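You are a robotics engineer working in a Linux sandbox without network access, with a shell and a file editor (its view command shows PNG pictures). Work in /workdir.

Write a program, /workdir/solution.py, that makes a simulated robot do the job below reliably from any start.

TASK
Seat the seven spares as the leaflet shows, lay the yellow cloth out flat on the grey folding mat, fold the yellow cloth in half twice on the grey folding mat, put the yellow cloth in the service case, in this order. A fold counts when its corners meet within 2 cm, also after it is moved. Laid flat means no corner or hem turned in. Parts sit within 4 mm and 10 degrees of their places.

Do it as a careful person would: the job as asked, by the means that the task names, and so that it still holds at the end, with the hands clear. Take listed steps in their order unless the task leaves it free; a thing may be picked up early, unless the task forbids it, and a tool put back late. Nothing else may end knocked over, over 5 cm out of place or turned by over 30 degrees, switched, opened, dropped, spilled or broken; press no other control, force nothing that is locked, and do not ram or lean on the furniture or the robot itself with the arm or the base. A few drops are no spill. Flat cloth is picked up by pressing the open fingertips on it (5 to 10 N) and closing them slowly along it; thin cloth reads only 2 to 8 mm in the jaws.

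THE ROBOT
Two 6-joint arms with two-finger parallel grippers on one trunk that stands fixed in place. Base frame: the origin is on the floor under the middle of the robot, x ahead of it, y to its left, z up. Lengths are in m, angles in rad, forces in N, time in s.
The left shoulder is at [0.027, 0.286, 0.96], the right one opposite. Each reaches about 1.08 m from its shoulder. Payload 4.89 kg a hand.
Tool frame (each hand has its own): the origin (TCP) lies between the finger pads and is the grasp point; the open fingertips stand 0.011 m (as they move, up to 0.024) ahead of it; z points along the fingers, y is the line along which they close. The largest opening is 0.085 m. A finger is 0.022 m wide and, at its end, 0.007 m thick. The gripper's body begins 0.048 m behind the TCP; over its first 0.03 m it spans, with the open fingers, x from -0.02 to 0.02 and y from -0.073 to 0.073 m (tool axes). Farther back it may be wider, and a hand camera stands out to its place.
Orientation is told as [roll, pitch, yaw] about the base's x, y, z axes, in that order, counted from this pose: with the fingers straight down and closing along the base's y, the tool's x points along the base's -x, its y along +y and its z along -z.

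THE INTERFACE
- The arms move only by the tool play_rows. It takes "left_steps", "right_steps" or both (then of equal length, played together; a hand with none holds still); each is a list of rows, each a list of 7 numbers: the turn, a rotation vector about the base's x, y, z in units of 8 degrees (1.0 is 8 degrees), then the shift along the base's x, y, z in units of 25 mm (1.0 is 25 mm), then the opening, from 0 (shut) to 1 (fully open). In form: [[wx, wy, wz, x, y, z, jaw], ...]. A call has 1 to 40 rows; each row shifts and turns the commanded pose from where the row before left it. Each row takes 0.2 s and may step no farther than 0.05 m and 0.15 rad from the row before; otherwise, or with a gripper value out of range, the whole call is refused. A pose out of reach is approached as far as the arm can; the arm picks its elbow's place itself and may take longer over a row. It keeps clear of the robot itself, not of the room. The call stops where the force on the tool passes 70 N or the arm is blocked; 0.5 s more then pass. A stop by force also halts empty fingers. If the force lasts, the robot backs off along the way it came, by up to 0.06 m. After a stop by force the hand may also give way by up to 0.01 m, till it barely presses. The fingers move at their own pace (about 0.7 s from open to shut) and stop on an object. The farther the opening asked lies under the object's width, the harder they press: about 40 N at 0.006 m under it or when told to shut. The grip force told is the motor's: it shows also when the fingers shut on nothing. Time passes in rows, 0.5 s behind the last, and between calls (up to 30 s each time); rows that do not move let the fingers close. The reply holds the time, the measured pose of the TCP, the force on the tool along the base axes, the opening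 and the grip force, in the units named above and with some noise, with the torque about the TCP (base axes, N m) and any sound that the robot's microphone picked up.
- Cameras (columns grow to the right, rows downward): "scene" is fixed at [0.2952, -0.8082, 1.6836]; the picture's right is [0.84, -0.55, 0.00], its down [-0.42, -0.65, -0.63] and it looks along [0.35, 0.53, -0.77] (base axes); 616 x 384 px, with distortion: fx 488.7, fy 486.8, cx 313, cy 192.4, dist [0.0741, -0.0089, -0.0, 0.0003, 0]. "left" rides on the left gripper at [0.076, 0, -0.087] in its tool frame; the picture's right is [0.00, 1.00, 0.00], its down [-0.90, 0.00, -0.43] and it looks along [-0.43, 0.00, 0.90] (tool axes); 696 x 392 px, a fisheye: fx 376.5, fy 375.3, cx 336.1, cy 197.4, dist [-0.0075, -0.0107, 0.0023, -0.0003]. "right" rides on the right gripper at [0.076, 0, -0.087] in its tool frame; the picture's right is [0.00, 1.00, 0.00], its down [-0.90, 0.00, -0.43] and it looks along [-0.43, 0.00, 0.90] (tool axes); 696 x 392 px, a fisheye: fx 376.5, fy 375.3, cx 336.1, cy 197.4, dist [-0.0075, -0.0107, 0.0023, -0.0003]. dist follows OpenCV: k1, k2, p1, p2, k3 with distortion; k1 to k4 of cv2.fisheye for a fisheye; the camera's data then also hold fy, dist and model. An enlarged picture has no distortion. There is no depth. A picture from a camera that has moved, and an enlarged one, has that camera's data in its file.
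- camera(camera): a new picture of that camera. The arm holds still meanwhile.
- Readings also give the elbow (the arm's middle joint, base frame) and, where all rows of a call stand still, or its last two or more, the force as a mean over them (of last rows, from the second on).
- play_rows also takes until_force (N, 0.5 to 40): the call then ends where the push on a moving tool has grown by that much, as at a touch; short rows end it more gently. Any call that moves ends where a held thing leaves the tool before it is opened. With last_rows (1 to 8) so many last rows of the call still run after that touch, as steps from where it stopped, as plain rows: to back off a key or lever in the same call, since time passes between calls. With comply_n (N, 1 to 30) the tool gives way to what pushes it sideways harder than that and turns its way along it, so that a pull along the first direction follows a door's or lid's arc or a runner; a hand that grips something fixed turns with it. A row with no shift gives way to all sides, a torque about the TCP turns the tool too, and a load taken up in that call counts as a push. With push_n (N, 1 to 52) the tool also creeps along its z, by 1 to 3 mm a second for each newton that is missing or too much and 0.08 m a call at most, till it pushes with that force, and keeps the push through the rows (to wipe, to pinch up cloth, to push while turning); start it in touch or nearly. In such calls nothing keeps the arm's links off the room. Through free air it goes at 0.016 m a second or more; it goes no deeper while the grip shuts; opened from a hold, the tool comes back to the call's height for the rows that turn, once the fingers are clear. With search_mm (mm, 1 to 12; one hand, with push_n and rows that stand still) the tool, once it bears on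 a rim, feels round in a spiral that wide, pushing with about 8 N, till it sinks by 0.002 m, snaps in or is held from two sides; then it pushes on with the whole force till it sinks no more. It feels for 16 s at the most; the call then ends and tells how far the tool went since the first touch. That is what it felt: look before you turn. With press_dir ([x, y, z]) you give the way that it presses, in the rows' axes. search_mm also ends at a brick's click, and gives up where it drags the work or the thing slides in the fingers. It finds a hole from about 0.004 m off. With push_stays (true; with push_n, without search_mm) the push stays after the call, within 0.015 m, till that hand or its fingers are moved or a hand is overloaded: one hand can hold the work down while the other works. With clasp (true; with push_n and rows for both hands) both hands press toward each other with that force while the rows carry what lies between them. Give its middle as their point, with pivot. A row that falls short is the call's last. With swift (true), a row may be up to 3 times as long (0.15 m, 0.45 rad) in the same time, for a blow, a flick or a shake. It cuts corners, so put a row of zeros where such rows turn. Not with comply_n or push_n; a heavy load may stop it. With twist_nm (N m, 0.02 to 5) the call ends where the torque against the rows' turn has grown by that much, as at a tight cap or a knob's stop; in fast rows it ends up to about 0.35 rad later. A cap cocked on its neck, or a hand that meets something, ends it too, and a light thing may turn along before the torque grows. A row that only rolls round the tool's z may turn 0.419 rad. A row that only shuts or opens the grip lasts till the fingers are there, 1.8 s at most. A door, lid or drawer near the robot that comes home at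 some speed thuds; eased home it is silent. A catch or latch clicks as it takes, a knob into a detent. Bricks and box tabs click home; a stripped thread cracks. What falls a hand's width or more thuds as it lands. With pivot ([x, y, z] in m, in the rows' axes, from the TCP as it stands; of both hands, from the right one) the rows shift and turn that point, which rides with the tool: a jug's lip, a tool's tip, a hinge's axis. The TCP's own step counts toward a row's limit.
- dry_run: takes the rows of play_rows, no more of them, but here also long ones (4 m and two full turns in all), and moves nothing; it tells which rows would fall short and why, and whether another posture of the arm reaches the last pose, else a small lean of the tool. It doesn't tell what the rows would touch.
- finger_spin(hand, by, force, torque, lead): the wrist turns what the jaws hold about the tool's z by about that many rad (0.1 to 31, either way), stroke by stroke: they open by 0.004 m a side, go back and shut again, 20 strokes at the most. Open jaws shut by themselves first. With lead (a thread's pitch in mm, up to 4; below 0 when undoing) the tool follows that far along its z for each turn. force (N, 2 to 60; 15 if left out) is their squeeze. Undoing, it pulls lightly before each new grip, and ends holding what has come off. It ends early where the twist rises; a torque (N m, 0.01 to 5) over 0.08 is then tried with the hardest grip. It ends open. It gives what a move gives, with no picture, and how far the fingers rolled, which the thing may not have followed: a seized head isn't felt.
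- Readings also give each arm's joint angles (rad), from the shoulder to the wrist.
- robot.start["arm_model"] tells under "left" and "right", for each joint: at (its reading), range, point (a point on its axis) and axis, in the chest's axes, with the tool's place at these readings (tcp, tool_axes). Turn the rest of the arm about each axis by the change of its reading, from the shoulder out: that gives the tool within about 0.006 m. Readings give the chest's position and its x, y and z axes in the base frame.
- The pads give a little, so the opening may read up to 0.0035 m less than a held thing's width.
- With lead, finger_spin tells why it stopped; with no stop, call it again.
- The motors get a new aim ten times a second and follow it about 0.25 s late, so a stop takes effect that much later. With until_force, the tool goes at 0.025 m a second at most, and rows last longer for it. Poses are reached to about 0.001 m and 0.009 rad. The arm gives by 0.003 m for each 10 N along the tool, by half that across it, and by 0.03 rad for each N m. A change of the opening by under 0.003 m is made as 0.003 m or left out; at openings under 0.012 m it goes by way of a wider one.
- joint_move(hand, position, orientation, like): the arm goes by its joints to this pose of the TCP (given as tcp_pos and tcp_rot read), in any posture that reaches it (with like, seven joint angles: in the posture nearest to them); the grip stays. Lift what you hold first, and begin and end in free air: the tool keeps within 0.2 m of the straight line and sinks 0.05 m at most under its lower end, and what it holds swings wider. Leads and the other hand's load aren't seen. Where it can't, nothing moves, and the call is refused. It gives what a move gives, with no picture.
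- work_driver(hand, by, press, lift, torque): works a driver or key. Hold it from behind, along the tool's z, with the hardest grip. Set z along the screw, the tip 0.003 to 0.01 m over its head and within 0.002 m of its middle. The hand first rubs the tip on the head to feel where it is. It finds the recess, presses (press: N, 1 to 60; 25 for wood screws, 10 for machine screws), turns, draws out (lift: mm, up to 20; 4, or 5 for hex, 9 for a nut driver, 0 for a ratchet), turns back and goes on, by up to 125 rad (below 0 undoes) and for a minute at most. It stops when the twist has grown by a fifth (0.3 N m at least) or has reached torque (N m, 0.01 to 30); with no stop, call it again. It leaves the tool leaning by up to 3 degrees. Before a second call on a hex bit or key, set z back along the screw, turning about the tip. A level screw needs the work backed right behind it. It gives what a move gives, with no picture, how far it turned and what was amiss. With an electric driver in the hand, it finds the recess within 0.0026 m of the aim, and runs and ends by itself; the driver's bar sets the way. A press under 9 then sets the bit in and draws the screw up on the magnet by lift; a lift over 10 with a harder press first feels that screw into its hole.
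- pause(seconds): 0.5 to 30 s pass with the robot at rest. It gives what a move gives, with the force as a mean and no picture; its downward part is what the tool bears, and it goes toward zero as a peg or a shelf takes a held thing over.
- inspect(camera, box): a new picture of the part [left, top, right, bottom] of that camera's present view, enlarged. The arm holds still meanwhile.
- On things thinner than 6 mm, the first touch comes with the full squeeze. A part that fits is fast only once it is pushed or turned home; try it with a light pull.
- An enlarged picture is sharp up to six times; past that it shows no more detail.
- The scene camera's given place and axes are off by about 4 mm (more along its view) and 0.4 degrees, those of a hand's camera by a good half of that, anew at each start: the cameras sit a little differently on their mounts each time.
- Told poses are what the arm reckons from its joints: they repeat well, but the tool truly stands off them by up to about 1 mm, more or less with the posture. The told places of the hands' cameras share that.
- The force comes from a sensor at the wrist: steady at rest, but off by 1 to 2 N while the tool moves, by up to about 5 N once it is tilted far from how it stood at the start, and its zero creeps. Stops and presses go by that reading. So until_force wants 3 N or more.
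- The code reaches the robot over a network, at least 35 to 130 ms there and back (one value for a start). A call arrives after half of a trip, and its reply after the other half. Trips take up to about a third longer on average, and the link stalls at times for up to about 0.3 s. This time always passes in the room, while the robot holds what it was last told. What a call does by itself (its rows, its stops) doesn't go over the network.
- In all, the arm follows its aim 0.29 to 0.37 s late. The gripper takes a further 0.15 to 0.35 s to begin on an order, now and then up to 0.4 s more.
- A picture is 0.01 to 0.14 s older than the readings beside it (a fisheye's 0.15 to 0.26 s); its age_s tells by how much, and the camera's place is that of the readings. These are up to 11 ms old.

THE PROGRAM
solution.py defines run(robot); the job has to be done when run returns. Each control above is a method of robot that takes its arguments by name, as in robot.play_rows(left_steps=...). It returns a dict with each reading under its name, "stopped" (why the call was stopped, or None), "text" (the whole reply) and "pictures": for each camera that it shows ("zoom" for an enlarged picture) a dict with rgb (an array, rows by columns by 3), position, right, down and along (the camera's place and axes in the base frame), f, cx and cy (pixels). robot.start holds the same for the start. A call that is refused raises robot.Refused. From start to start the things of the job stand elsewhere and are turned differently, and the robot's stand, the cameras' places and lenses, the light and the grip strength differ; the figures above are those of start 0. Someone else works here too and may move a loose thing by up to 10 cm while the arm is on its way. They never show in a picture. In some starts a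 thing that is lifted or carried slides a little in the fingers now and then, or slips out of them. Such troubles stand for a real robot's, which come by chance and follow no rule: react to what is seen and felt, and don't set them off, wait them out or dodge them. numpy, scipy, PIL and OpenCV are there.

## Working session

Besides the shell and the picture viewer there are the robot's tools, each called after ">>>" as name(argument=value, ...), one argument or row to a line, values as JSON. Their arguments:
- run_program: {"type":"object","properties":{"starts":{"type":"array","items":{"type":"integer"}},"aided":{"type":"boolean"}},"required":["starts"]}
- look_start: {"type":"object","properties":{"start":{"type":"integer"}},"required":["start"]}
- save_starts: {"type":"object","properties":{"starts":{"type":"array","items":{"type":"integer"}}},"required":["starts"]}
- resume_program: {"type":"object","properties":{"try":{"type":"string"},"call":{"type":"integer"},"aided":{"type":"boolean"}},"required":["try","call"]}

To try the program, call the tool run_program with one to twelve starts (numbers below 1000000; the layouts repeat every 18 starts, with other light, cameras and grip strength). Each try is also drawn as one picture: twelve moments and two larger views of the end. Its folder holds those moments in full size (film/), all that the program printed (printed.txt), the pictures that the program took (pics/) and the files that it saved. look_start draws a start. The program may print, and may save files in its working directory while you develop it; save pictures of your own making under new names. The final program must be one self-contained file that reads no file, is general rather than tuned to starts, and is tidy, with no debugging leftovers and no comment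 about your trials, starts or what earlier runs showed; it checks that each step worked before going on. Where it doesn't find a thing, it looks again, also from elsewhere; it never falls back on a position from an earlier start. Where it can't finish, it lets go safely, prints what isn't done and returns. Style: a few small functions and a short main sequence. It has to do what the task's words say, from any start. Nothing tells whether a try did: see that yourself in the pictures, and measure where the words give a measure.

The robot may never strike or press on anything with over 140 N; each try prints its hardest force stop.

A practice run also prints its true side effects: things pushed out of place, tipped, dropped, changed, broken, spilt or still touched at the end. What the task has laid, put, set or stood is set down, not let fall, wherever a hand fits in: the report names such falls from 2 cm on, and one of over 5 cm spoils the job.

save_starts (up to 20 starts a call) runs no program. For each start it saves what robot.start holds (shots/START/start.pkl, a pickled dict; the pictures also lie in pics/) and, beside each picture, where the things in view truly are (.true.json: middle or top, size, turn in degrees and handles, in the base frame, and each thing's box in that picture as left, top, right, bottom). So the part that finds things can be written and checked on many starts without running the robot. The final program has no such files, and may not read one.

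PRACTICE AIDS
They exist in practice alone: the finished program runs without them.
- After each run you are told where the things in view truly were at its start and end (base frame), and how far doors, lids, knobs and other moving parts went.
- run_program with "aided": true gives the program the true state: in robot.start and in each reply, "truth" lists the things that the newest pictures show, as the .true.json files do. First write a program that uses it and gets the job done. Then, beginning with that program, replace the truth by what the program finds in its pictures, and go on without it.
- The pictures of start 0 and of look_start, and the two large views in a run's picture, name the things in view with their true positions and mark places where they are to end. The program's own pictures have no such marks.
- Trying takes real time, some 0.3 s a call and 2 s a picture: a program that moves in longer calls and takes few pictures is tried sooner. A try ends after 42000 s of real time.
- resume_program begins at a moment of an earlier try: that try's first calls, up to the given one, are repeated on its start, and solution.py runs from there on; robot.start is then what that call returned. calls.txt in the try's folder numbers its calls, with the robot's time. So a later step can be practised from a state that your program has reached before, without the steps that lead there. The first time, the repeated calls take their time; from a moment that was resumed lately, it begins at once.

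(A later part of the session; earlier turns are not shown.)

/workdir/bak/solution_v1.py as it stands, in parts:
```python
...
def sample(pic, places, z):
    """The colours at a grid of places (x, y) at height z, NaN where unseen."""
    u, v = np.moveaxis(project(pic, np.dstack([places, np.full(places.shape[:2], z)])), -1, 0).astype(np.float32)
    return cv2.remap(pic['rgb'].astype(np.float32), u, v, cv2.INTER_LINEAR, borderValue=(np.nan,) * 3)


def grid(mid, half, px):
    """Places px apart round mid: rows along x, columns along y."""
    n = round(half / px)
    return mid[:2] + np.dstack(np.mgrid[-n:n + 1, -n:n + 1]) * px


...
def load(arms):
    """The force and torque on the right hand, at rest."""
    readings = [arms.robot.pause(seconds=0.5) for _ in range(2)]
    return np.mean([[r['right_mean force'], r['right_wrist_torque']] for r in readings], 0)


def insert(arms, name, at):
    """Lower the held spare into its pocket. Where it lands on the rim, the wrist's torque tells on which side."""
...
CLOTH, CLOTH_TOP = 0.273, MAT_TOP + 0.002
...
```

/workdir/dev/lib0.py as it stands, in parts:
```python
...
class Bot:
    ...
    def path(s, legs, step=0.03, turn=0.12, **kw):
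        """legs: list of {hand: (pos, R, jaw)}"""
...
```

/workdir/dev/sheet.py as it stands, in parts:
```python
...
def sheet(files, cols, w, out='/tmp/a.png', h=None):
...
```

>>> run_program(
  starts=[186,187,188,189,190,191,192,193,194,195,196,197],
)

```text
start 186: the program ran to its end; ended at 779 s after 417 calls; force stops 0; side effects: none; picture: runs/148_start186/film.png
truly, at the start (base frame, m): oil bottle middle [0.673, -0.433, 0.782], turned -173.0 degrees; grease pot middle [0.718, -0.503, 0.762], turned -128.0 degrees; filter cartridge middle [0.587, -0.608, 0.764], turned 53.0 degrees; spare relay middle [0.827, -0.57, 0.762], turned -104.0 degrees; shock absorber middle [0.548, -0.555, 0.77], turned 123.0 degrees; suction cup middle [0.577, -0.484, 0.761], turned 6.0 degrees; suction cup middle [0.79, -0.458, 0.761], turned -117.0 degrees; yellow cloth middle [0.728, 0.305, 0.753], its own corners [[0.756, 0.38, 0.741], [0.698, 0.302, 0.741], [0.668, 0.191, 0.741], [0.647, 0.298, 0.766]], 24% lying open; grey folding mat top [0.738, -0.007, 0.742], turned -90.0 degrees; case top [0.661, -0.3, 0.744], turned -90.0 degrees; service case middle [0.72, -0.3, 0.752], turned -90.0 degrees
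truly, at the end (base frame, m): oil bottle middle [0.841, -0.239, 0.786], turned 129.0 degrees; grease pot middle [0.839, -0.299, 0.766], turned -168.0 degrees; filter cartridge middle [0.842, -0.362, 0.768], turned 63.0 degrees; spare relay middle [0.785, -0.278, 0.766], turned 180.0 degrees; shock absorber middle [0.783, -0.324, 0.774], turned 123.0 degrees; suction cup middle [0.787, -0.369, 0.765], turned -75.0 degrees; suction cup middle [0.786, -0.231, 0.765], turned -177.0 degrees; yellow cloth middle [0.663, -0.304, 0.75], its own corners [[0.72, -0.373, 0.745], [0.715, -0.375, 0.755], [0.721, -0.377, 0.752], [0.717, -0.374, 0.749]], 26% lying open; grey folding mat top [0.738, -0.007, 0.742], turned -90.0 degrees; case top [0.661, -0.3, 0.744], turned -90.0 degrees
Done: the spares are seated and the folded cloth is in the case.

start 187: the program ran to its end; ended at 729 s after 399 calls; force stops 0; side effects: none; picture: runs/148_start187/film.png
truly, at the start (base frame, m): oil bottle middle [0.706, -0.586, 0.782], turned 12.0 degrees; grease pot middle [0.834, -0.428, 0.762], turned 146.0 degrees; filter cartridge middle [0.678, -0.408, 0.764], turned -180.0 degrees; spare relay middle [0.714, -0.457, 0.762], turned 127.0 degrees; shock absorber middle [0.579, -0.393, 0.77], turned -14.0 degrees; suction cup middle [0.63, -0.455, 0.761], turned 70.0 degrees; suction cup middle [0.784, -0.562, 0.761], turned -161.0 degrees; yellow cloth middle [0.682, 0.306, 0.756], its own corners [[0.669, 0.399, 0.741], [0.664, 0.311, 0.741], [0.666, 0.165, 0.743], [0.779, 0.339, 0.741]], 31% lying open; grey folding mat top [0.738, 0.043, 0.742], turned -90.0 degrees; case top [0.661, -0.25, 0.744], turned -90.0 degrees; service case middle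 [0.72, -0.25, 0.752], turned -90.0 degrees
truly, at the end (base frame, m): oil bottle middle [0.841, -0.186, 0.786], turned -47.0 degrees; grease pot middle [0.838, -0.248, 0.766], turned 97.0 degrees; filter cartridge middle [0.842, -0.311, 0.769], turned -150.0 degrees; spare relay middle [0.784, -0.225, 0.766], turned 180.0 degrees; shock absorber middle [0.783, -0.273, 0.774], turned -15.0 degrees; suction cup middle [0.785, -0.318, 0.765], turned -11.0 degrees; suction cup middle [0.786, -0.181, 0.765], turned 139.0 degrees; yellow cloth middle [0.662, -0.245, 0.75], its own corners [[0.722, -0.317, 0.749], [0.717, -0.313, 0.745], [0.718, -0.308, 0.745], [0.716, -0.315, 0.754]], 25% lying open; grey folding mat top [0.738, 0.043, 0.742], turned -90.0 degrees; case top [0.661, -0.249, 0.744], turned -90.0 degrees
Done: the spares are seated and the folded cloth is in the case.

start 188: the program ran to its end; ended at 1307 s after 678 calls; force stops 0; side effects: none; picture: runs/148_start188/film.png
truly, at the start (base frame, m): oil bottle middle [0.915, -0.437, 0.782], turned -35.0 degrees; grease pot middle [0.866, -0.615, 0.762], turned 156.0 degrees; filter cartridge middle [0.664, -0.47, 0.764], turned -76.0 degrees; spare relay middle [0.787, -0.508, 0.762], turned 1.0 degrees; shock absorber middle [0.716, -0.5, 0.77], turned 161.0 degrees; suction cup middle [0.672, -0.546, 0.761], turned 86.0 degrees; suction cup middle [0.764, -0.58, 0.761], turned 141.0 degrees; yellow cloth middle [0.816, 0.244, 0.756], its own corners [[0.833, 0.31, 0.741], [0.793, 0.242, 0.742], [0.776, 0.12, 0.749], [0.844, 0.247, 0.774]], 20% lying open; grey folding mat top [0.788, -0.007, 0.742], turned -90.0 degrees; case top [0.711, -0.3, 0.744], turned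 -90.0 degrees; service case middle [0.77, -0.3, 0.752], turned -90.0 degrees
truly, at the end (base frame, m): oil bottle middle [0.892, -0.239, 0.786], turned -94.0 degrees; grease pot middle [0.888, -0.298, 0.766], turned 104.0 degrees; filter cartridge middle [0.891, -0.361, 0.768], turned -106.0 degrees; spare relay middle [0.834, -0.277, 0.766], turned 90.0 degrees; shock absorber middle [0.833, -0.323, 0.774], turned 161.0 degrees; suction cup middle [0.835, -0.231, 0.765], turned 25.0 degrees; suction cup middle [0.836, -0.37, 0.765], turned 61.0 degrees; yellow cloth middle [0.712, -0.299, 0.75], its own corners [[0.763, -0.372, 0.745], [0.766, -0.368, 0.747], [0.772, -0.368, 0.747], [0.767, -0.368, 0.757]], 26% lying open; grey folding mat top [0.788, -0.007, 0.742], turned -90.0 degrees; case top [0.711, -0.3, 0.744], turned -90.0 degrees
Done: the spares are seated and the folded cloth is in the case.

start 189: the program ran to its end; ended at 411 s after 273 calls; force stops 0; side effects: none; picture: runs/148_start189/film.png
truly, at the start (base frame, m): oil bottle middle [0.596, -0.418, 0.782], turned -74.0 degrees; grease pot middle [0.727, -0.577, 0.762], turned 83.0 degrees; filter cartridge middle [0.535, -0.46, 0.764], turned -36.0 degrees; spare relay middle [0.771, -0.384, 0.762], turned -3.0 degrees; shock absorber middle [0.689, -0.383, 0.77], turned -36.0 degrees; suction cup middle [0.827, -0.437, 0.761], turned 128.0 degrees; suction cup middle [0.541, -0.405, 0.761], turned -92.0 degrees; yellow cloth middle [0.605, 0.3, 0.759], its own corners [[0.656, 0.361, 0.741], [0.65, 0.301, 0.741], [0.52, 0.244, 0.741], [0.649, 0.259, 0.741]], 24% lying open; grey folding mat top [0.688, 0.043, 0.742], turned -90.0 degrees; case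 top [0.611, -0.25, 0.744], turned -90.0 degrees; service case middle [0.67, -0.25, 0.752], turned -90.0 degrees
truly, at the end (base frame, m): oil bottle middle [0.642, -0.346, 0.781], turned -110.0 degrees; grease pot middle [0.789, -0.247, 0.766], turned 32.0 degrees; filter cartridge middle [0.793, -0.311, 0.768], turned -87.0 degrees; spare relay middle [0.771, -0.384, 0.762], turned -3.0 degrees; shock absorber middle [0.689, -0.383, 0.77], turned -36.0 degrees; suction cup middle [0.827, -0.437, 0.761], turned 128.0 degrees; suction cup middle [0.541, -0.405, 0.761], turned -92.0 degrees; yellow cloth middle [0.605, 0.3, 0.759], its own corners [[0.656, 0.361, 0.741], [0.65, 0.301, 0.741], [0.52, 0.244, 0.741], [0.649, 0.259, 0.741]], 24% lying open; grey folding mat top [0.688, 0.043, 0.742], turned -90.0 degrees; case top [0.612, -0.245, 0.744], turned -91.0 degrees
Not done: the spares and the cloth (the oil was not found).

start 190: the program ran to its end; ended at 1942 s after 1074 calls; force stops 0; side effects: none; picture: runs/148_start190/film.png
truly, at the start (base frame, m): oil bottle middle [0.764, -0.508, 0.782], turned 168.0 degrees; grease pot middle [0.708, -0.406, 0.762], turned 177.0 degrees; filter cartridge middle [0.862, -0.275, 0.764], turned -8.0 degrees; spare relay middle [0.506, -0.426, 0.762], turned 57.0 degrees; shock absorber middle [0.662, -0.48, 0.77], turned -15.0 degrees; suction cup middle [0.529, -0.496, 0.761], turned -21.0 degrees; suction cup middle [0.713, -0.599, 0.761], turned -133.0 degrees; yellow cloth middle [0.73, 0.33, 0.758], its own corners [[0.724, 0.414, 0.741], [0.71, 0.339, 0.742], [0.743, 0.205, 0.743], [0.643, 0.31, 0.741]], 29% lying open; grey folding mat top [0.688, 0.043, 0.742],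 turned -90.0 degrees; case top [0.611, -0.25, 0.744], turned -90.0 degrees; service case middle [0.67, -0.25, 0.752], turned -90.0 degrees
truly, at the end (base frame, m): oil bottle middle [0.712, -0.17, 0.786], turned 96.0 degrees; grease pot middle [0.708, -0.231, 0.766], turned 127.0 degrees; filter cartridge middle [0.712, -0.293, 0.769], turned -9.0 degrees; spare relay middle [0.654, -0.209, 0.766], turned 0.0 degrees; shock absorber middle [0.654, -0.256, 0.774], turned -137.0 degrees; suction cup middle [0.657, -0.301, 0.765], turned -101.0 degrees; suction cup middle [0.657, -0.162, 0.765], turned 8.0 degrees; yellow cloth middle [0.538, -0.243, 0.748], its own corners [[0.603, -0.299, 0.75], [0.599, -0.305, 0.751], [0.598, -0.302, 0.745], [0.597, -0.304, 0.749]], 25% lying open; grey folding mat top [0.688, 0.043, 0.742], turned -90.0 degrees; case top [0.531, -0.232, 0.744], turned -90.0 degrees
Done: the spares are seated and the folded cloth is in the case.

start 191: the program ran to its end; ended at 1099 s after 604 calls; force stops 0; side effects: none; picture: runs/148_start191/film.png
truly, at the start (base frame, m): oil bottle middle [0.803, -0.431, 0.782], turned 118.0 degrees; grease pot middle [0.537, -0.457, 0.762], turned 60.0 degrees; filter cartridge middle [0.811, -0.483, 0.764], turned -111.0 degrees; spare relay middle [0.727, -0.472, 0.762], turned 104.0 degrees; shock absorber middle [0.649, -0.605, 0.77], turned 89.0 degrees; suction cup middle [0.751, -0.567, 0.761], turned -89.0 degrees; suction cup middle [0.665, -0.525, 0.761], turned -108.0 degrees; yellow cloth middle [0.686, 0.376, 0.754], its own corners [[0.705, 0.445, 0.741], [0.659, 0.373, 0.741], [0.619, 0.259, 0.741], [0.605, 0.367, 0.758]], 25% lying open; grey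 folding mat top [0.688, 0.043, 0.742], turned -90.0 degrees; case top [0.611, -0.25, 0.744], turned -90.0 degrees; service case middle [0.67, -0.25, 0.752], turned -90.0 degrees; leaflet middle [0.967, -0.339, 0.873], turned -96.0 degrees
truly, at the end (base frame, m): oil bottle middle [0.792, -0.19, 0.786], turned 58.0 degrees; grease pot middle [0.788, -0.251, 0.766], turned 10.0 degrees; filter cartridge middle [0.793, -0.313, 0.768], turned 168.0 degrees; spare relay middle [0.735, -0.229, 0.766], turned 0.0 degrees; shock absorber middle [0.733, -0.276, 0.774], turned 88.0 degrees; suction cup middle [0.737, -0.183, 0.765], turned -149.0 degrees; suction cup middle [0.736, -0.322, 0.765], turned 172.0 degrees; yellow cloth middle [0.616, -0.268, 0.75], its own corners [[0.668, -0.326, 0.745], [0.68, -0.326, 0.752], [0.686, -0.328, 0.75], [0.674, -0.328, 0.745]], 26% lying open; grey folding mat top [0.688, 0.043, 0.742], turned -90.0 degrees; case top [0.611, -0.251, 0.744], turned -90.0 degrees
Done: the spares are seated and the folded cloth is in the case.

start 192: the program ran to its end; ended at 1036 s after 520 calls; force stops 0; side effects: none; picture: runs/148_start192/film.png
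truly, at the start (base frame, m): oil bottle middle [0.884, -0.511, 0.782], turned -78.0 degrees; grease pot middle [0.577, -0.48, 0.762], turned -122.0 degrees; filter cartridge middle [0.588, -0.416, 0.764], turned -89.0 degrees; spare relay middle [0.734, -0.395, 0.762], turned 105.0 degrees; shock absorber middle [0.796, -0.54, 0.77], turned -61.0 degrees; suction cup middle [0.629, -0.556, 0.761], turned 43.0 degrees; suction cup middle [0.948, -0.373, 0.761], turned 165.0 degrees; yellow cloth middle [0.7, 0.299, 0.758], its own corners [[0.691, 0.383, 0.741], [0.677, 0.3, 0.742], [0.701, 0.168, 0.743], [0.615, 0.303, 0.745]], 29% lying open; grey folding mat top [0.738, 0.043, 0.742], turned -90.0 degrees; case top [0.661, -0.25, 0.744], turned -90.0 degrees
truly, at the end (base frame, m): oil bottle middle [0.843, -0.19, 0.786], turned -137.0 degrees; grease pot middle [0.838, -0.249, 0.766], turned -173.0 degrees; filter cartridge middle [0.842, -0.313, 0.768], turned -139.0 degrees; spare relay middle [0.784, -0.228, 0.766], turned -90.0 degrees; shock absorber middle [0.783, -0.274, 0.774], turned -60.0 degrees; suction cup middle [0.786, -0.182, 0.765], turned -17.0 degrees; suction cup middle [0.786, -0.319, 0.765], turned 85.0 degrees; yellow cloth middle [0.66, -0.251, 0.75], its own corners [[0.725, -0.318, 0.757], [0.711, -0.315, 0.745], [0.72, -0.316, 0.753], [0.725, -0.315, 0.755]], 25% lying open; grey folding mat top [0.738, 0.043, 0.742], turned -90.0 degrees; case top [0.661, -0.25, 0.744], turned -90.0 degrees
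Done: the spares are seated and the folded cloth is in the case.

start 193: the program ran to its end; ended at 1610 s after 834 calls; force stops 0; side effects: none; picture: runs/148_start193/film.png
truly, at the start (base frame, m): oil bottle middle [0.629, -0.302, 0.782], turned 110.0 degrees; grease pot middle [0.757, -0.445, 0.762], turned -88.0 degrees; filter cartridge middle [0.938, -0.156, 0.764], turned -129.0 degrees; spare relay middle [0.847, -0.306, 0.762], turned -53.0 degrees; shock absorber middle [0.693, -0.402, 0.77], turned -120.0 degrees; suction cup middle [0.921, -0.241, 0.761], turned -131.0 degrees; suction cup middle [0.77, -0.298, 0.761], turned 11.0 degrees; yellow cloth middle [0.667, 0.476, 0.757], its own corners [[0.698, 0.539, 0.741], [0.663, 0.471, 0.741], [0.618, 0.352, 0.748], [0.591, 0.523, 0.741]], 27% lying open; grey folding mat top [0.738, 0.193, 0.742], turned -90.0 degrees; case top [0.661, -0.1, 0.744], turned -90.0 degrees; service case middle [0.72, -0.1, 0.752], turned -90.0 degrees
truly, at the end (base frame, m): oil bottle middle [0.842, -0.038, 0.786], turned 46.0 degrees; grease pot middle [0.838, -0.099, 0.766], turned 154.0 degrees; filter cartridge middle [0.842, -0.162, 0.769], turned -170.0 degrees; spare relay middle [0.784, -0.077, 0.766], turned 180.0 degrees; shock absorber middle [0.783, -0.125, 0.774], turned -120.0 degrees; suction cup middle [0.786, -0.031, 0.765], turned 170.0 degrees; suction cup middle [0.786, -0.168, 0.765], turned -72.0 degrees; yellow cloth middle [0.66, -0.104, 0.749], its own corners [[0.722, -0.16, 0.745], [0.723, -0.161, 0.752], [0.726, -0.158, 0.749], [0.723, -0.16, 0.746]], 25% lying open; grey folding mat top [0.738, 0.193, 0.742], turned -90.0 degrees; case top [0.66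, -0.1, 0.744], turned -90.0 degrees
Done: the spares are seated and the folded cloth is in the case.

start 194: the program ran to its end; ended at 782 s after 426 calls; force stops 0; side effects: none; picture: runs/148_start194/film.png
truly, at the start (base frame, m): oil bottle middle [0.74, -0.381, 0.782], turned -55.0 degrees; grease pot middle [0.772, -0.297, 0.762], turned 154.0 degrees; filter cartridge middle [0.901, -0.245, 0.764], turned 14.0 degrees; spare relay middle [0.696, -0.284, 0.762], turned 16.0 degrees; shock absorber middle [0.582, -0.279, 0.77], turned -59.0 degrees; suction cup middle [0.528, -0.294, 0.761], turned 20.0 degrees; suction cup middle [0.531, -0.45, 0.761], turned 20.0 degrees; yellow cloth middle [0.675, 0.438, 0.757], its own corners [[0.701, 0.497, 0.741], [0.661, 0.436, 0.742], [0.589, 0.335, 0.743], [0.711, 0.442, 0.769]], 20% lying open; grey folding mat top [0.688, 0.193, 0.742], turned -90.0 degrees; case top [0.611, -0.1, 0.744], turned -90.0 degrees; service case middle [0.67, -0.1, 0.752], turned -90.0 degrees
truly, at the end (base frame, m): oil bottle middle [0.791, -0.038, 0.786], turned -116.0 degrees; grease pot middle [0.789, -0.099, 0.766], turned 84.0 degrees; filter cartridge middle [0.791, -0.162, 0.768], turned 14.0 degrees; spare relay middle [0.735, -0.078, 0.766], turned -90.0 degrees; shock absorber middle [0.734, -0.124, 0.774], turned -60.0 degrees; suction cup middle [0.737, -0.17, 0.765], turned -60.0 degrees; suction cup middle [0.735, -0.03, 0.765], turned -39.0 degrees; yellow cloth middle [0.614, -0.099, 0.749], its own corners [[0.678, -0.162, 0.749], [0.674, -0.163, 0.747], [0.673, -0.167, 0.752], [0.679, -0.162, 0.751]], 26% lying open; grey folding mat top [0.688, 0.193, 0.742], turned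 -90.0 degrees; case top [0.611, -0.1, 0.744], turned -90.0 degrees
Done: the spares are seated and the folded cloth is in the case.

start 195: the program ran to its end; ended at 878 s after 458 calls; force stops 0; side effects: none; picture: runs/148_start195/film.png
truly, at the start (base frame, m): oil bottle middle [0.71, -0.474, 0.782], turned 166.0 degrees; grease pot middle [0.831, -0.489, 0.762], turned 71.0 degrees; filter cartridge middle [0.586, -0.5, 0.764], turned -41.0 degrees; spare relay middle [0.639, -0.533, 0.762], turned -82.0 degrees; shock absorber middle [0.861, -0.587, 0.77], turned 22.0 degrees; suction cup middle [0.514, -0.566, 0.761], turned 69.0 degrees; suction cup middle [0.702, -0.641, 0.761], turned 84.0 degrees; yellow cloth middle [0.691, 0.24, 0.758], its own corners [[0.68, 0.316, 0.741], [0.675, 0.236, 0.741], [0.702, 0.107, 0.743], [0.612, 0.228, 0.741]], 24% lying open; grey folding mat top [0.688, -0.007, 0.742], turned -90.0 degrees; case top [0.611, -0.3, 0.744], turned -90.0 degrees; service case middle [0.67, -0.3, 0.752], turned -90.0 degrees
truly, at the end (base frame, m): oil bottle middle [0.792, -0.238, 0.786], turned 105.0 degrees; grease pot middle [0.788, -0.299, 0.766], turned 20.0 degrees; filter cartridge middle [0.792, -0.362, 0.769], turned -41.0 degrees; spare relay middle [0.734, -0.278, 0.766], turned -180.0 degrees; shock absorber middle [0.733, -0.325, 0.774], turned 22.0 degrees; suction cup middle [0.736, -0.37, 0.765], turned -11.0 degrees; suction cup middle [0.735, -0.231, 0.765], turned 25.0 degrees; yellow cloth middle [0.615, -0.307, 0.75], its own corners [[0.667, -0.369, 0.745], [0.677, -0.366, 0.75], [0.683, -0.371, 0.745], [0.671, -0.372, 0.745]], 26% lying open; grey folding mat top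 [0.688, -0.007, 0.742], turned -90.0 degrees; case top [0.611, -0.3, 0.744], turned -90.0 degrees
Done: the spares are seated and the folded cloth is in the case.

start 196: the program ran to its end; ended at 869 s after 444 calls; force stops 0; side effects: none; picture: runs/148_start196/film.png
truly, at the start (base frame, m): oil bottle middle [0.754, -0.432, 0.782], turned -143.0 degrees; grease pot middle [0.824, -0.38, 0.762], turned 177.0 degrees; filter cartridge middle [0.637, -0.333, 0.764], turned -78.0 degrees; spare relay middle [0.693, -0.33, 0.762], turned -74.0 degrees; shock absorber middle [0.846, -0.465, 0.77], turned -45.0 degrees; suction cup middle [0.656, -0.427, 0.761], turned 129.0 degrees; suction cup middle [0.949, -0.363, 0.761], turned 12.0 degrees; yellow cloth middle [0.826, 0.31, 0.759], its own corners [[0.852, 0.401, 0.741], [0.829, 0.318, 0.741], [0.781, 0.179, 0.743], [0.742, 0.338, 0.741]], 28% lying open; grey folding mat top [0.788, 0.093, 0.742], turned -90.0 degrees; case top [0.711, -0.2, 0.744], turned -90.0 degrees; service case middle [0.77, -0.2, 0.752], turned -90.0 degrees
truly, at the end (base frame, m): oil bottle middle [0.893, -0.139, 0.786], turned 158.0 degrees; grease pot middle [0.89, -0.201, 0.766], turned 127.0 degrees; filter cartridge middle [0.893, -0.264, 0.768], turned -78.0 degrees; spare relay middle [0.835, -0.18, 0.766], turned -89.0 degrees; shock absorber middle [0.835, -0.227, 0.774], turned -44.0 degrees; suction cup middle [0.837, -0.272, 0.765], turned 48.0 degrees; suction cup middle [0.838, -0.134, 0.765], turned -47.0 degrees; yellow cloth middle [0.715, -0.204, 0.749], its own corners [[0.778, -0.269, 0.745], [0.773, -0.271, 0.746], [0.779, -0.272, 0.746], [0.77, -0.268, 0.751]],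 26% lying open; grey folding mat top [0.788, 0.093, 0.742], turned -90.0 degrees; case top [0.712, -0.203, 0.744], turned -90.0 degrees
Done: the spares are seated and the folded cloth is in the case.

start 197: the program ran to its end; ended at 8204 s after 3832 calls; force stops 3, the hardest at 112 N; side effects: none; picture: runs/148_start197/film.png
truly, at the start (base frame, m): oil bottle middle [0.477, -0.294, 0.782], turned -4.0 degrees; grease pot middle [0.381, -0.353, 0.762], turned -58.0 degrees; filter cartridge middle [0.485, -0.496, 0.764], turned 82.0 degrees; spare relay middle [0.562, -0.474, 0.762], turned 3.0 degrees; shock absorber middle [0.65, -0.379, 0.77], turned -166.0 degrees; suction cup middle [0.568, -0.39, 0.761], turned 111.0 degrees; suction cup middle [0.623, -0.282, 0.761], turned -71.0 degrees; yellow cloth middle [0.442, 0.478, 0.756], its own corners [[0.406, 0.552, 0.741], [0.406, 0.464, 0.743], [0.455, 0.348, 0.741], [0.505, 0.466, 0.747]], 23% lying open; grey folding mat top [0.488, 0.143, 0.742], turned -90.0 degrees; case top [0.411, -0.15, 0.744], turned -90.0 degrees; leaflet middle [0.81, -0.159, 0.873], turned -91.0 degrees; service case middle [0.47, -0.15, 0.752], turned -90.0 degrees
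truly, at the end (base frame, m): oil bottle middle [0.592, -0.088, 0.786], turned -65.0 degrees; grease pot middle [0.588, -0.15, 0.766], turned -109.0 degrees; filter cartridge middle [0.592, -0.212, 0.769], turned 82.0 degrees; spare relay middle [0.535, -0.128, 0.766], turned 90.0 degrees; shock absorber middle [0.534, -0.175, 0.774], turned -167.0 degrees; suction cup middle [0.537, -0.219, 0.765], turned 31.0 degrees; suction cup middle [0.536, -0.081, 0.765], turned -71.0 degrees; yellow cloth middle [0.468, 0.068, 0.748], its own corners [[0.523, 0.004, 0.743], [0.423, 0.091, 0.757], [0.549, -0.003, 0.749], [0.523, 0.004, 0.747]], 27% lying open; grey folding mat top [0.488, 0.143, 0.742], turned -90.0 degrees; case top [0.411, -0.15, 0.744], turned -90.0 degrees
Not done: the cloth (the cloth could not be folded and stowed).
```

```bash
cd /workdir; ls runs/148_start189 runs/148_start189/film; ls runs/148_start189/pics | wc -l; ls runs/148_start189/pics | grep png | tr '\n' ' '; cut -c1-200 runs/148_start189/calls.txt | sed -n 100,175p
```

```text
runs/148_start189:
calls.txt
film
film.png
pics
printed.txt
solution.py

runs/148_start189/film:
00_0s.png
01_25s.png
02_47s.png
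03_77s.png
04_99s.png
05_124s.png
06_146s.png
07_185s.png
08_220s.png
09_280s.png
10_332s.png
11_411s.png
158
000_left.png 000_right.png 000_scene.png 001_left.png 002_right.png 008_left.png 011_zoom.png 015_zoom.png 019_zoom.png 022_zoom.png 026_zoom.png 029_zoom.png 034_zoom.png 038_right.png 042_zoom.png 045_zoom.png 049_zoom.png 052_zoom.png 056_zoom.png 059_zoom.png 063_right.png 066_zoom.png 070_zoom.png 073_zoom.png 077_zoom.png 081_zoom.png 084_zoom.png 111_zoom.png 114_zoom.png 118_zoom.png 121_zoom.png 142_zoom.png 145_zoom.png 148_zoom.png 152_zoom.png 162_zoom.png 165_zoom.png 168_zoom.png 172_zoom.png 175_zoom.png 179_zoom.png 182_zoom.png 185_zoom.png 189_zoom.png 195_zoom.png 199_zoom.png 202_zoom.png 205_zoom.png 208_zoom.png 212_zoom.png 215_zoom.png 221_zoom.png 225_zoom.png 228_zoom.png 231_zoom.png 235_zoom.png 238_zoom.png 241_zoom.png 244_zoom.png 248_zoom.png 251_zoom.png 254_zoom.png 257_zoom.png 261_zoom.png 264_zoom.png 267_zoom.png 270_zoom.png 273_zoom.png 277_zoom.png 280_zoom.png 283_zoom.png 286_zoom.png 289_zoom.png 293_zoom.png 296_zoom.png 299_zoom.png 302_zoom.png 305_zoom.png 309_zoom.png 100 144.0 s pause
101 144.1 s inspect
102 146.0 s play_rows
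103 147.6 s play_rows
104 148.9 s play_rows
105 151.3 s play_rows
106 153.6 s play_rows
107 154.9 s play_rows
108 156.0 s pause
109 157.0 s pause
110 160.6 s play_rows
111 161.9 s play_rows
112 163.7 s play_rows
113 165.4 s play_rows
114 168.2 s play_rows
115 169.8 s play_rows
116 172.1 s play_rows
117 173.2 s pause
118 173.2 s inspect
119 175.9 s play_rows
120 176.9 s pause
121 177.0 s inspect
122 180.5 s play_rows
123 181.6 s pause
124 181.6 s inspect
125 185.2 s play_rows
126 186.3 s pause
127 186.3 s inspect
128 188.5 s play_rows
129 190.0 s play_rows
130 191.2 s play_rows
131 193.5 s play_rows
132 194.8 s play_rows
133 196.5 s play_rows
134 198.2 s play_rows
135 199.3 s pause
136 199.4 s inspect
137 202.4 s play_rows
138 203.4 s pause
139 203.5 s inspect
140 205.8 s play_rows
141 206.8 s pause
142 206.9 s inspect
143 209.2 s play_rows
144 210.3 s pause
145 210.3 s inspect
146 215.0 s play_rows
147 216.1 s pause
148 216.1 s inspect
149 219.7 s play_rows
150 220.7 s pause
151 220.9 s inspect
152 225.1 s play_rows
153 226.2 s pause
154 226.2 s inspect
155 229.7 s play_rows
156 230.8 s pause
157 230.8 s inspect
158 234.3 s play_rows
159 235.4 s pause
160 235.4 s inspect
161 237.3 s play_rows
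162 238.7 s play_rows
163 240.4 s play_rows
164 241.9 s play_rows
165 242.9 s pause
166 243.0 s inspect
167 245.9 s play_rows
168 247.0 s pause
169 247.0 s inspect
170 249.4 s play_rows
171 250.4 s pause
172 250.5 s inspect
173 252.8 s play_rows
174 253.8 s pause
175 253.9 s inspect
```

View /workdir/runs/148_start189/film.png

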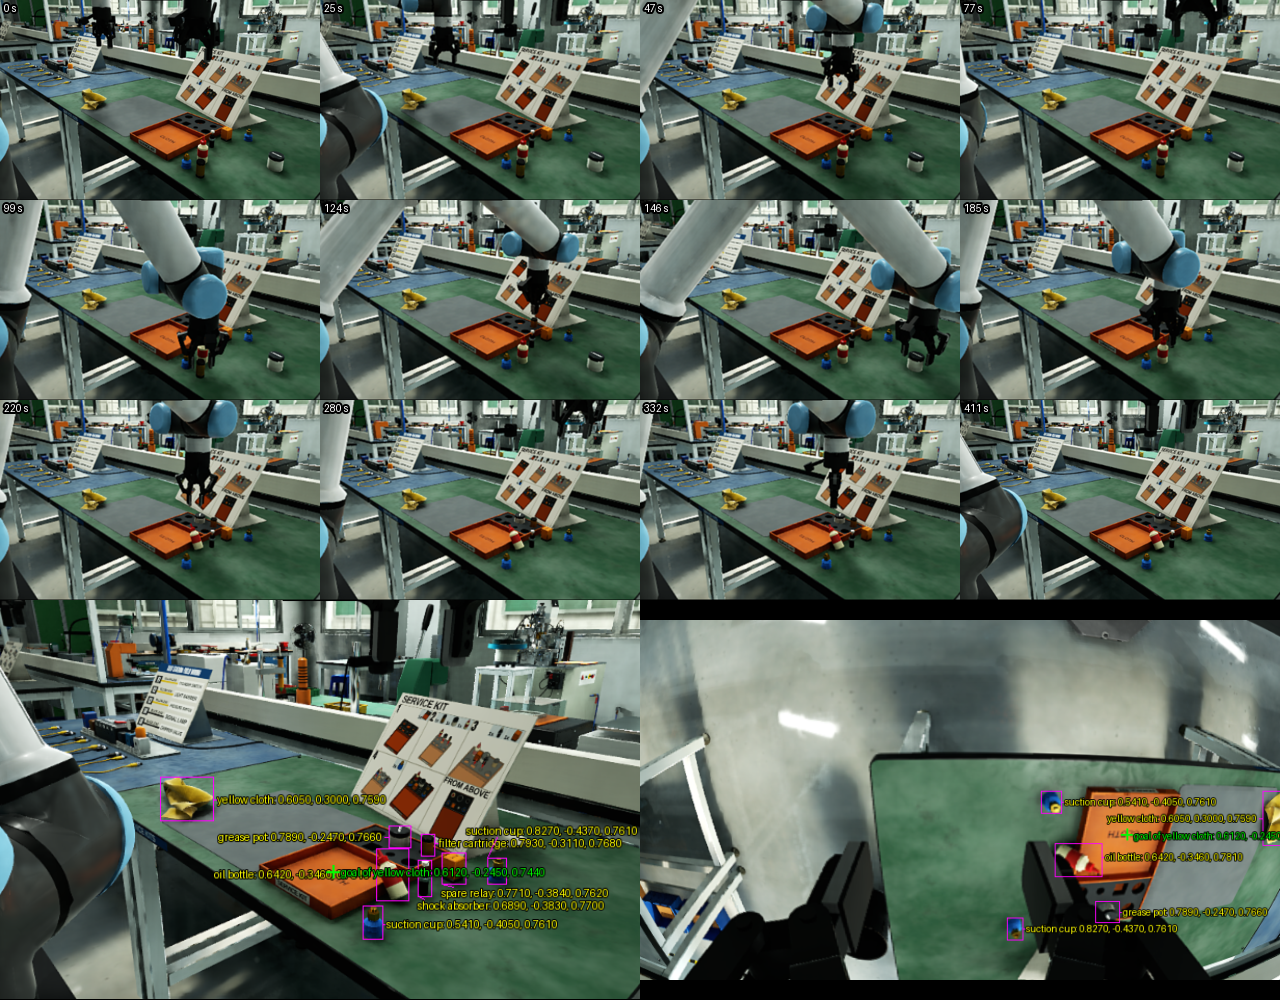

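```bash
cd /workdir && ls -l --time-style=full-iso runs/148_start*/film.png | awk '{print $7,$9}'; grep -c . runs/148_start197/calls.txt; awk '{print $4,$5,$6,$7,$8}' runs/148_start197/calls.txt | sort | uniq -c; ls runs/148_start197/pics | grep png | wc -l; df -h /workdir | tail -1; cat dev/sheet.py; ls dev
```

```text
00:00:00.000000000 runs/148_start186/film.png
00:00:00.000000000 runs/148_start187/film.png
00:00:00.000000000 runs/148_start188/film.png
00:00:00.000000000 runs/148_start189/film.png
00:00:00.000000000 runs/148_start190/film.png
00:00:00.000000000 runs/148_start191/film.png
00:00:00.000000000 runs/148_start192/film.png
00:00:00.000000000 runs/148_start193/film.png
00:00:00.000000000 runs/148_start194/film.png
00:00:00.000000000 runs/148_start195/film.png
00:00:00.000000000 runs/148_start196/film.png
00:00:00.000000000 runs/148_start197/film.png
3832
      5 camera    
     60 dry_run    
    534 inspect    
    553 pause    
   2680 play_rows    
542
/dev/vda        252G   13G   69G  16% /
import sys, cv2, numpy as np, glob, os
def sheet(files, cols, w, out='/tmp/a.png', h=None):
    ims = []
    for f in files:
        im = cv2.imread(f) if isinstance(f, str) else f
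        s = w / im.shape[1]
        if h: s = min(s, h / im.shape[0])
        im = cv2.resize(im, None, fx=s, fy=s, interpolation=cv2.INTER_AREA if s < 1 else cv2.INTER_CUBIC)
        if isinstance(f, str):
            t = '/'.join(f.split('/')[-3::2])[:-4] if f.count('/') > 1 else f
            cv2.putText(im, t, (3, 14), 0, 0.45, (0, 0, 0), 3); cv2.putText(im, t, (3, 14), 0, 0.45, (255, 255, 255), 1)
        ims.append(im)
    rows = []
    for i in range(0, len(ims), cols):
        r = ims[i:i + cols]; H = max(x.shape[0] for x in r)
        row = np.zeros((H, w * cols, 3), np.uint8)
        for j, x in enumerate(r): row[:x.shape[0], j * w:j * w + min(w, x.shape[1])] = x[:, :w]
        rows.append(row)
    cv2.imwrite(out, np.vstack(rows))
if __name__ == '__main__':
    sheet([f for f in sys.argv[3:] if __import__("os").path.exists(f)], int(sys.argv[1]), int(sys.argv[2]))
cal0.py
cal1.py
cast.py
cast2.py
cast3.py
chk.py
chk2.py
col.py
corner.py
e1.py
e2.py
e3.py
e4.py
e5.py
e6.py
e7.py
e8.py
e9.py
ends.py
env.py
f1.py
f1chk.py
firstlay.py
flat1.py
flat2.py
flatv.py
hang.py
last.py
lib0.py
lib1.py
lib2.py
nose.py
oc.py
pin.py
prof.py
rim.py
see.py
seq.py
sheet.py
sl.py
sp.py
stack.py
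stages.py
state.py
story.py
story.sh
sum.py
t1.py
t10.py
t11.py
t2.py
t3.py
t4.py
t5.py
t6.py
t7.py
t8.py
t9.py
tail.py
tops.py
tr.py
tr2.py
vis0.py
zs.py
```

View /workdir/runs/148_start197/film.png

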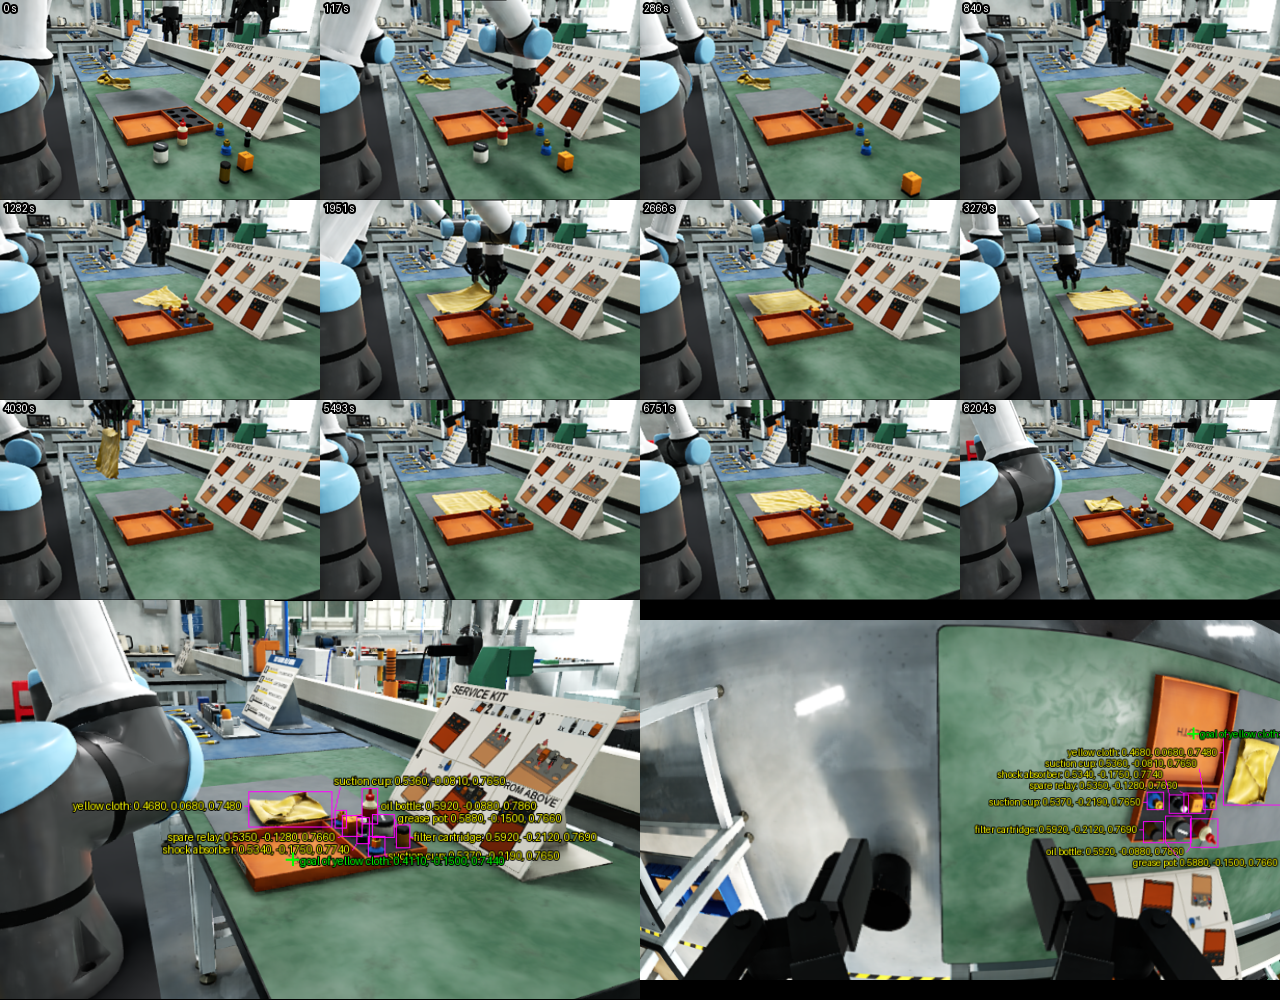

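```bash
cd /workdir && cat dev/env.py | head -30; ls runs/148_start197/pics | sed -n 200,204p; f=$(ls runs/148_start197/pics/*zoom.json | sed -n 150p); cat $f; echo; ls -d runs/*_start{17,35,53,71,89,107,125,143,161,179} | tr '\n' ' '; cat dev/seq.py
```

```text
import sys, glob, pickle, json, re, cv2, numpy as np
sys.path.insert(0,'dev'); from sheet import sheet
_src=''.join(open('src/'+f).read() for f in ('a_base.py','b_see.py','c_spares.py','d_see.py')).replace("with open('log.txt', 'a') as f: print(*a, file=f)", 'pass')
exec(_src)
def scene_of(r):
    m=pickle.load(open(r+'/scene.pkl','rb')); return SimpleNamespace(mat=m[0],leaflet=m[1],case=m[2],loose=[],filled=7), m[3]
def pic_of(r,n,mount):
    j=json.load(open(r+'/pics/%03d_zoom.json'%n)); p={k:np.array(v) if isinstance(v,list) else v for k,v in j.items()}
    p['rgb']=cv2.imread(r+'/pics/%03d_zoom.png'%n)[...,::-1]; return trued(p,mount)
def zooms(r): return sorted(int(x.split('/')[-1][:3]) for x in glob.glob(r+'/pics/*_zoom.json'))
1513_zoom.png
1516_zoom.json
1516_zoom.png
151_zoom.json
151_zoom.png
{"position": [0.3439, 0.1433, 1.2276], "right": [-0.0019, 1.0, -0.0008], "down": [0.9025, 0.0021, 0.4307], "along": [0.4307, 0.0001, -0.9025], "f": 651.3, "cx": 350.5, "cy": 469.1, "age_s": 0.166}
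runs/006_start17 runs/007_start17 runs/009_start17 runs/010_start17 runs/014_start17 runs/015_start17 runs/016_start17 runs/017_start17 runs/018_start17 runs/019_start17 runs/020_start35 runs/021_start17 runs/023_start17 runs/024_start17 runs/031_start17 runs/039_start17 runs/040_start17 runs/044_start17 runs/070_start17 runs/072_start17 runs/081_start53 runs/087_start71 runs/095_start89 runs/107_start107 runs/133_start143 runs/144_start125 runs/144_start161 runs/147_start179 import sys,glob,re
for r in sorted(glob.glob('runs/%s_start*'%sys.argv[1]), key=lambda r:int(r.split('start')[1])):
    if sys.argv[2:] and r.split('start')[1] not in sys.argv[2:]: continue
    s=int(r.split('start')[1]); out='%d L%d:'%(s,s%18); prev=''; on=False
    for l in open(r+'/log.txt'):
        m=re.match(r'\s+cloth (\d+) (\w+) area (\S+)',l); t=''
        if m: on=True; t=' .%s'%m[3][2:] if m[3][0]=='0' else ' 1.'; t=t if m[2]=='left' else ''
        elif not on: continue
        elif ' trailed ' in l: t=' T' + ('' if 'w=0.0000' not in l else 'x')
        elif ' taut ' in l and 'left' in l: t=' LAY'
        elif ' hung ' in l and 'left' in l: t=' TURN'
        elif ' slid ' in l and 'left' in l: t='s'
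        elif l.startswith('   visit'): t='v'
        elif l.startswith('   pluck'): t=' PLUCK'
        elif l.startswith('SMOOTH'): t='S'
        elif re.match('FLAT|FOLD|STOW',l): w=l.split(); t=' **%s%s@%s**'%(w[0],'' if w[0]=='FLAT' else '='+w[1],w[-1])
        elif 'STOPPED' in l: t='!'
        elif 'LANDED' in l: t='^'
        out+=t
    print(out)
```

```bash
cd /workdir && for r in 081 087 095 107 133 144 147; do python3 dev/seq.py $r | grep L17; done; cat > dev/hist.py <<'EOF'
"""top views of the cloth in a final-build run: hist.py RUNDIR matx maty [first last cols w]"""
import sys, glob, json, cv2, numpy as np
sys.path.insert(0,'dev'); from sheet import sheet
exec(open('bak/solution_v1.py').read())
r=sys.argv[1]; mat=np.array([float(sys.argv[2]),float(sys.argv[3]),0])
a,b,cols,w=(list(map(int,sys.argv[4:]))+[0,99999,10,190][len(sys.argv[4:]):])
ims=[]
for n in sorted(int(f.split('/')[-1].split('_')[0]) for f in glob.glob(r+'/pics/*_zoom.json')):
    if not a<=n<=b: continue
    p={k:np.array(v) if isinstance(v,list) else v for k,v in json.load(open(r+'/pics/%03d_zoom.json'%n)).items()}
    if abs(p['position'][2]-1.2275)>0.012 or p['position'][1]<mat[1]-0.34: continue
    p['rgb']=cv2.imread(r+'/pics/%03d_zoom.png'%n)[...,::-1]
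    im=np.nan_to_num(sample(p,grid(mat-[0.03,0,0],0.22,0.001),CLOTH_TOP)).astype(np.uint8)[::-1,::-1,::-1].copy()
    cv2.putText(im,str(n),(5,35),0,1.3,(255,255,255),3); ims.append(im)
print(len(ims)); sheet(ims,cols,w)
EOF
python3 dev/hist.py runs/148_start197 0.488 0.143 0 99999 14 140
```

```text
53 L17: .19 T .36 T .32 T .33 T .36 T! LAY .34 T .41 T LAY .69 LAY .97 .98 .98 .98 .94 .96
71 L17: .21 T .32 T LAY .80^ .80 LAY .90 LAY .99vvv .99 **FLAT@326** .51 **FOLD1=1@367**ss .27 **FOLD2=None@437** **STOW=None@476**
89 L17: .22 T LAY .77 LAY 1. LAY 1.vvv .99vvv!! .99 **FLAT@308** .51 **FOLD1=1@353**ss .24 **FOLD2=None@431** **STOW=None@477**
107 L17: .21 T LAY .81sss!s .91 T LAY .34 T LAY .38 T .28 T .30 T .23 T LAY .54 LAY .57 LAY
143 L17: .21 T LAY .61^ .60^ .61 LAY .58 .58 LAY .56 T .39 T LAY .37 T .31 T .40 T .44 T .36 T LAY .77^ .77 LAY .77 LAY .98 LAY .98vvvvv .99vv 1.v 1.S LAY .99vvv 1.vv 1.v 1.S **FLAT@1375** .52 **FOLD1=1@1421** .26 **FOLD2=None@1464** .26 T .26 T! LAY
125 L17: .21 T LAY .41 T LAY .71^ .71^ .71 LAY .67 LAY 1. LAY .99vvv 1.v 1.S LAY 1.vvvv 1.vvvv 1.v!v!v 1.S LAY .99vvvv 1.v! 1.S LAY
161 L17: .22 T .38 T LAY .60^ .60 LAY .61 LAY .96 LAY .97vvvvvv .99v!v 1.S LAY .88vvvvv .92v 1.vv 1.S LAY .97vvv .99v!v 1.S **FLAT@743** .52 **FOLD1=None@781**
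179 L17: .22 T .33 T .36 T .34 T .58 LAY .94 LAY .98vv!v .94S LAY .96v!vvvvv .96vvv .99v .99S LAY .98vvv!vv .94v .94S LAY .98vv! 1.v 1.S **FLAT@1115** .52 **FOLD1=1@1149** .50 **FOLD2=1@1181** .48 **FOLD2=None@1211** .49 T .47 T .45 T .35 T .33 T .48 T .47 T .43 T
249
```

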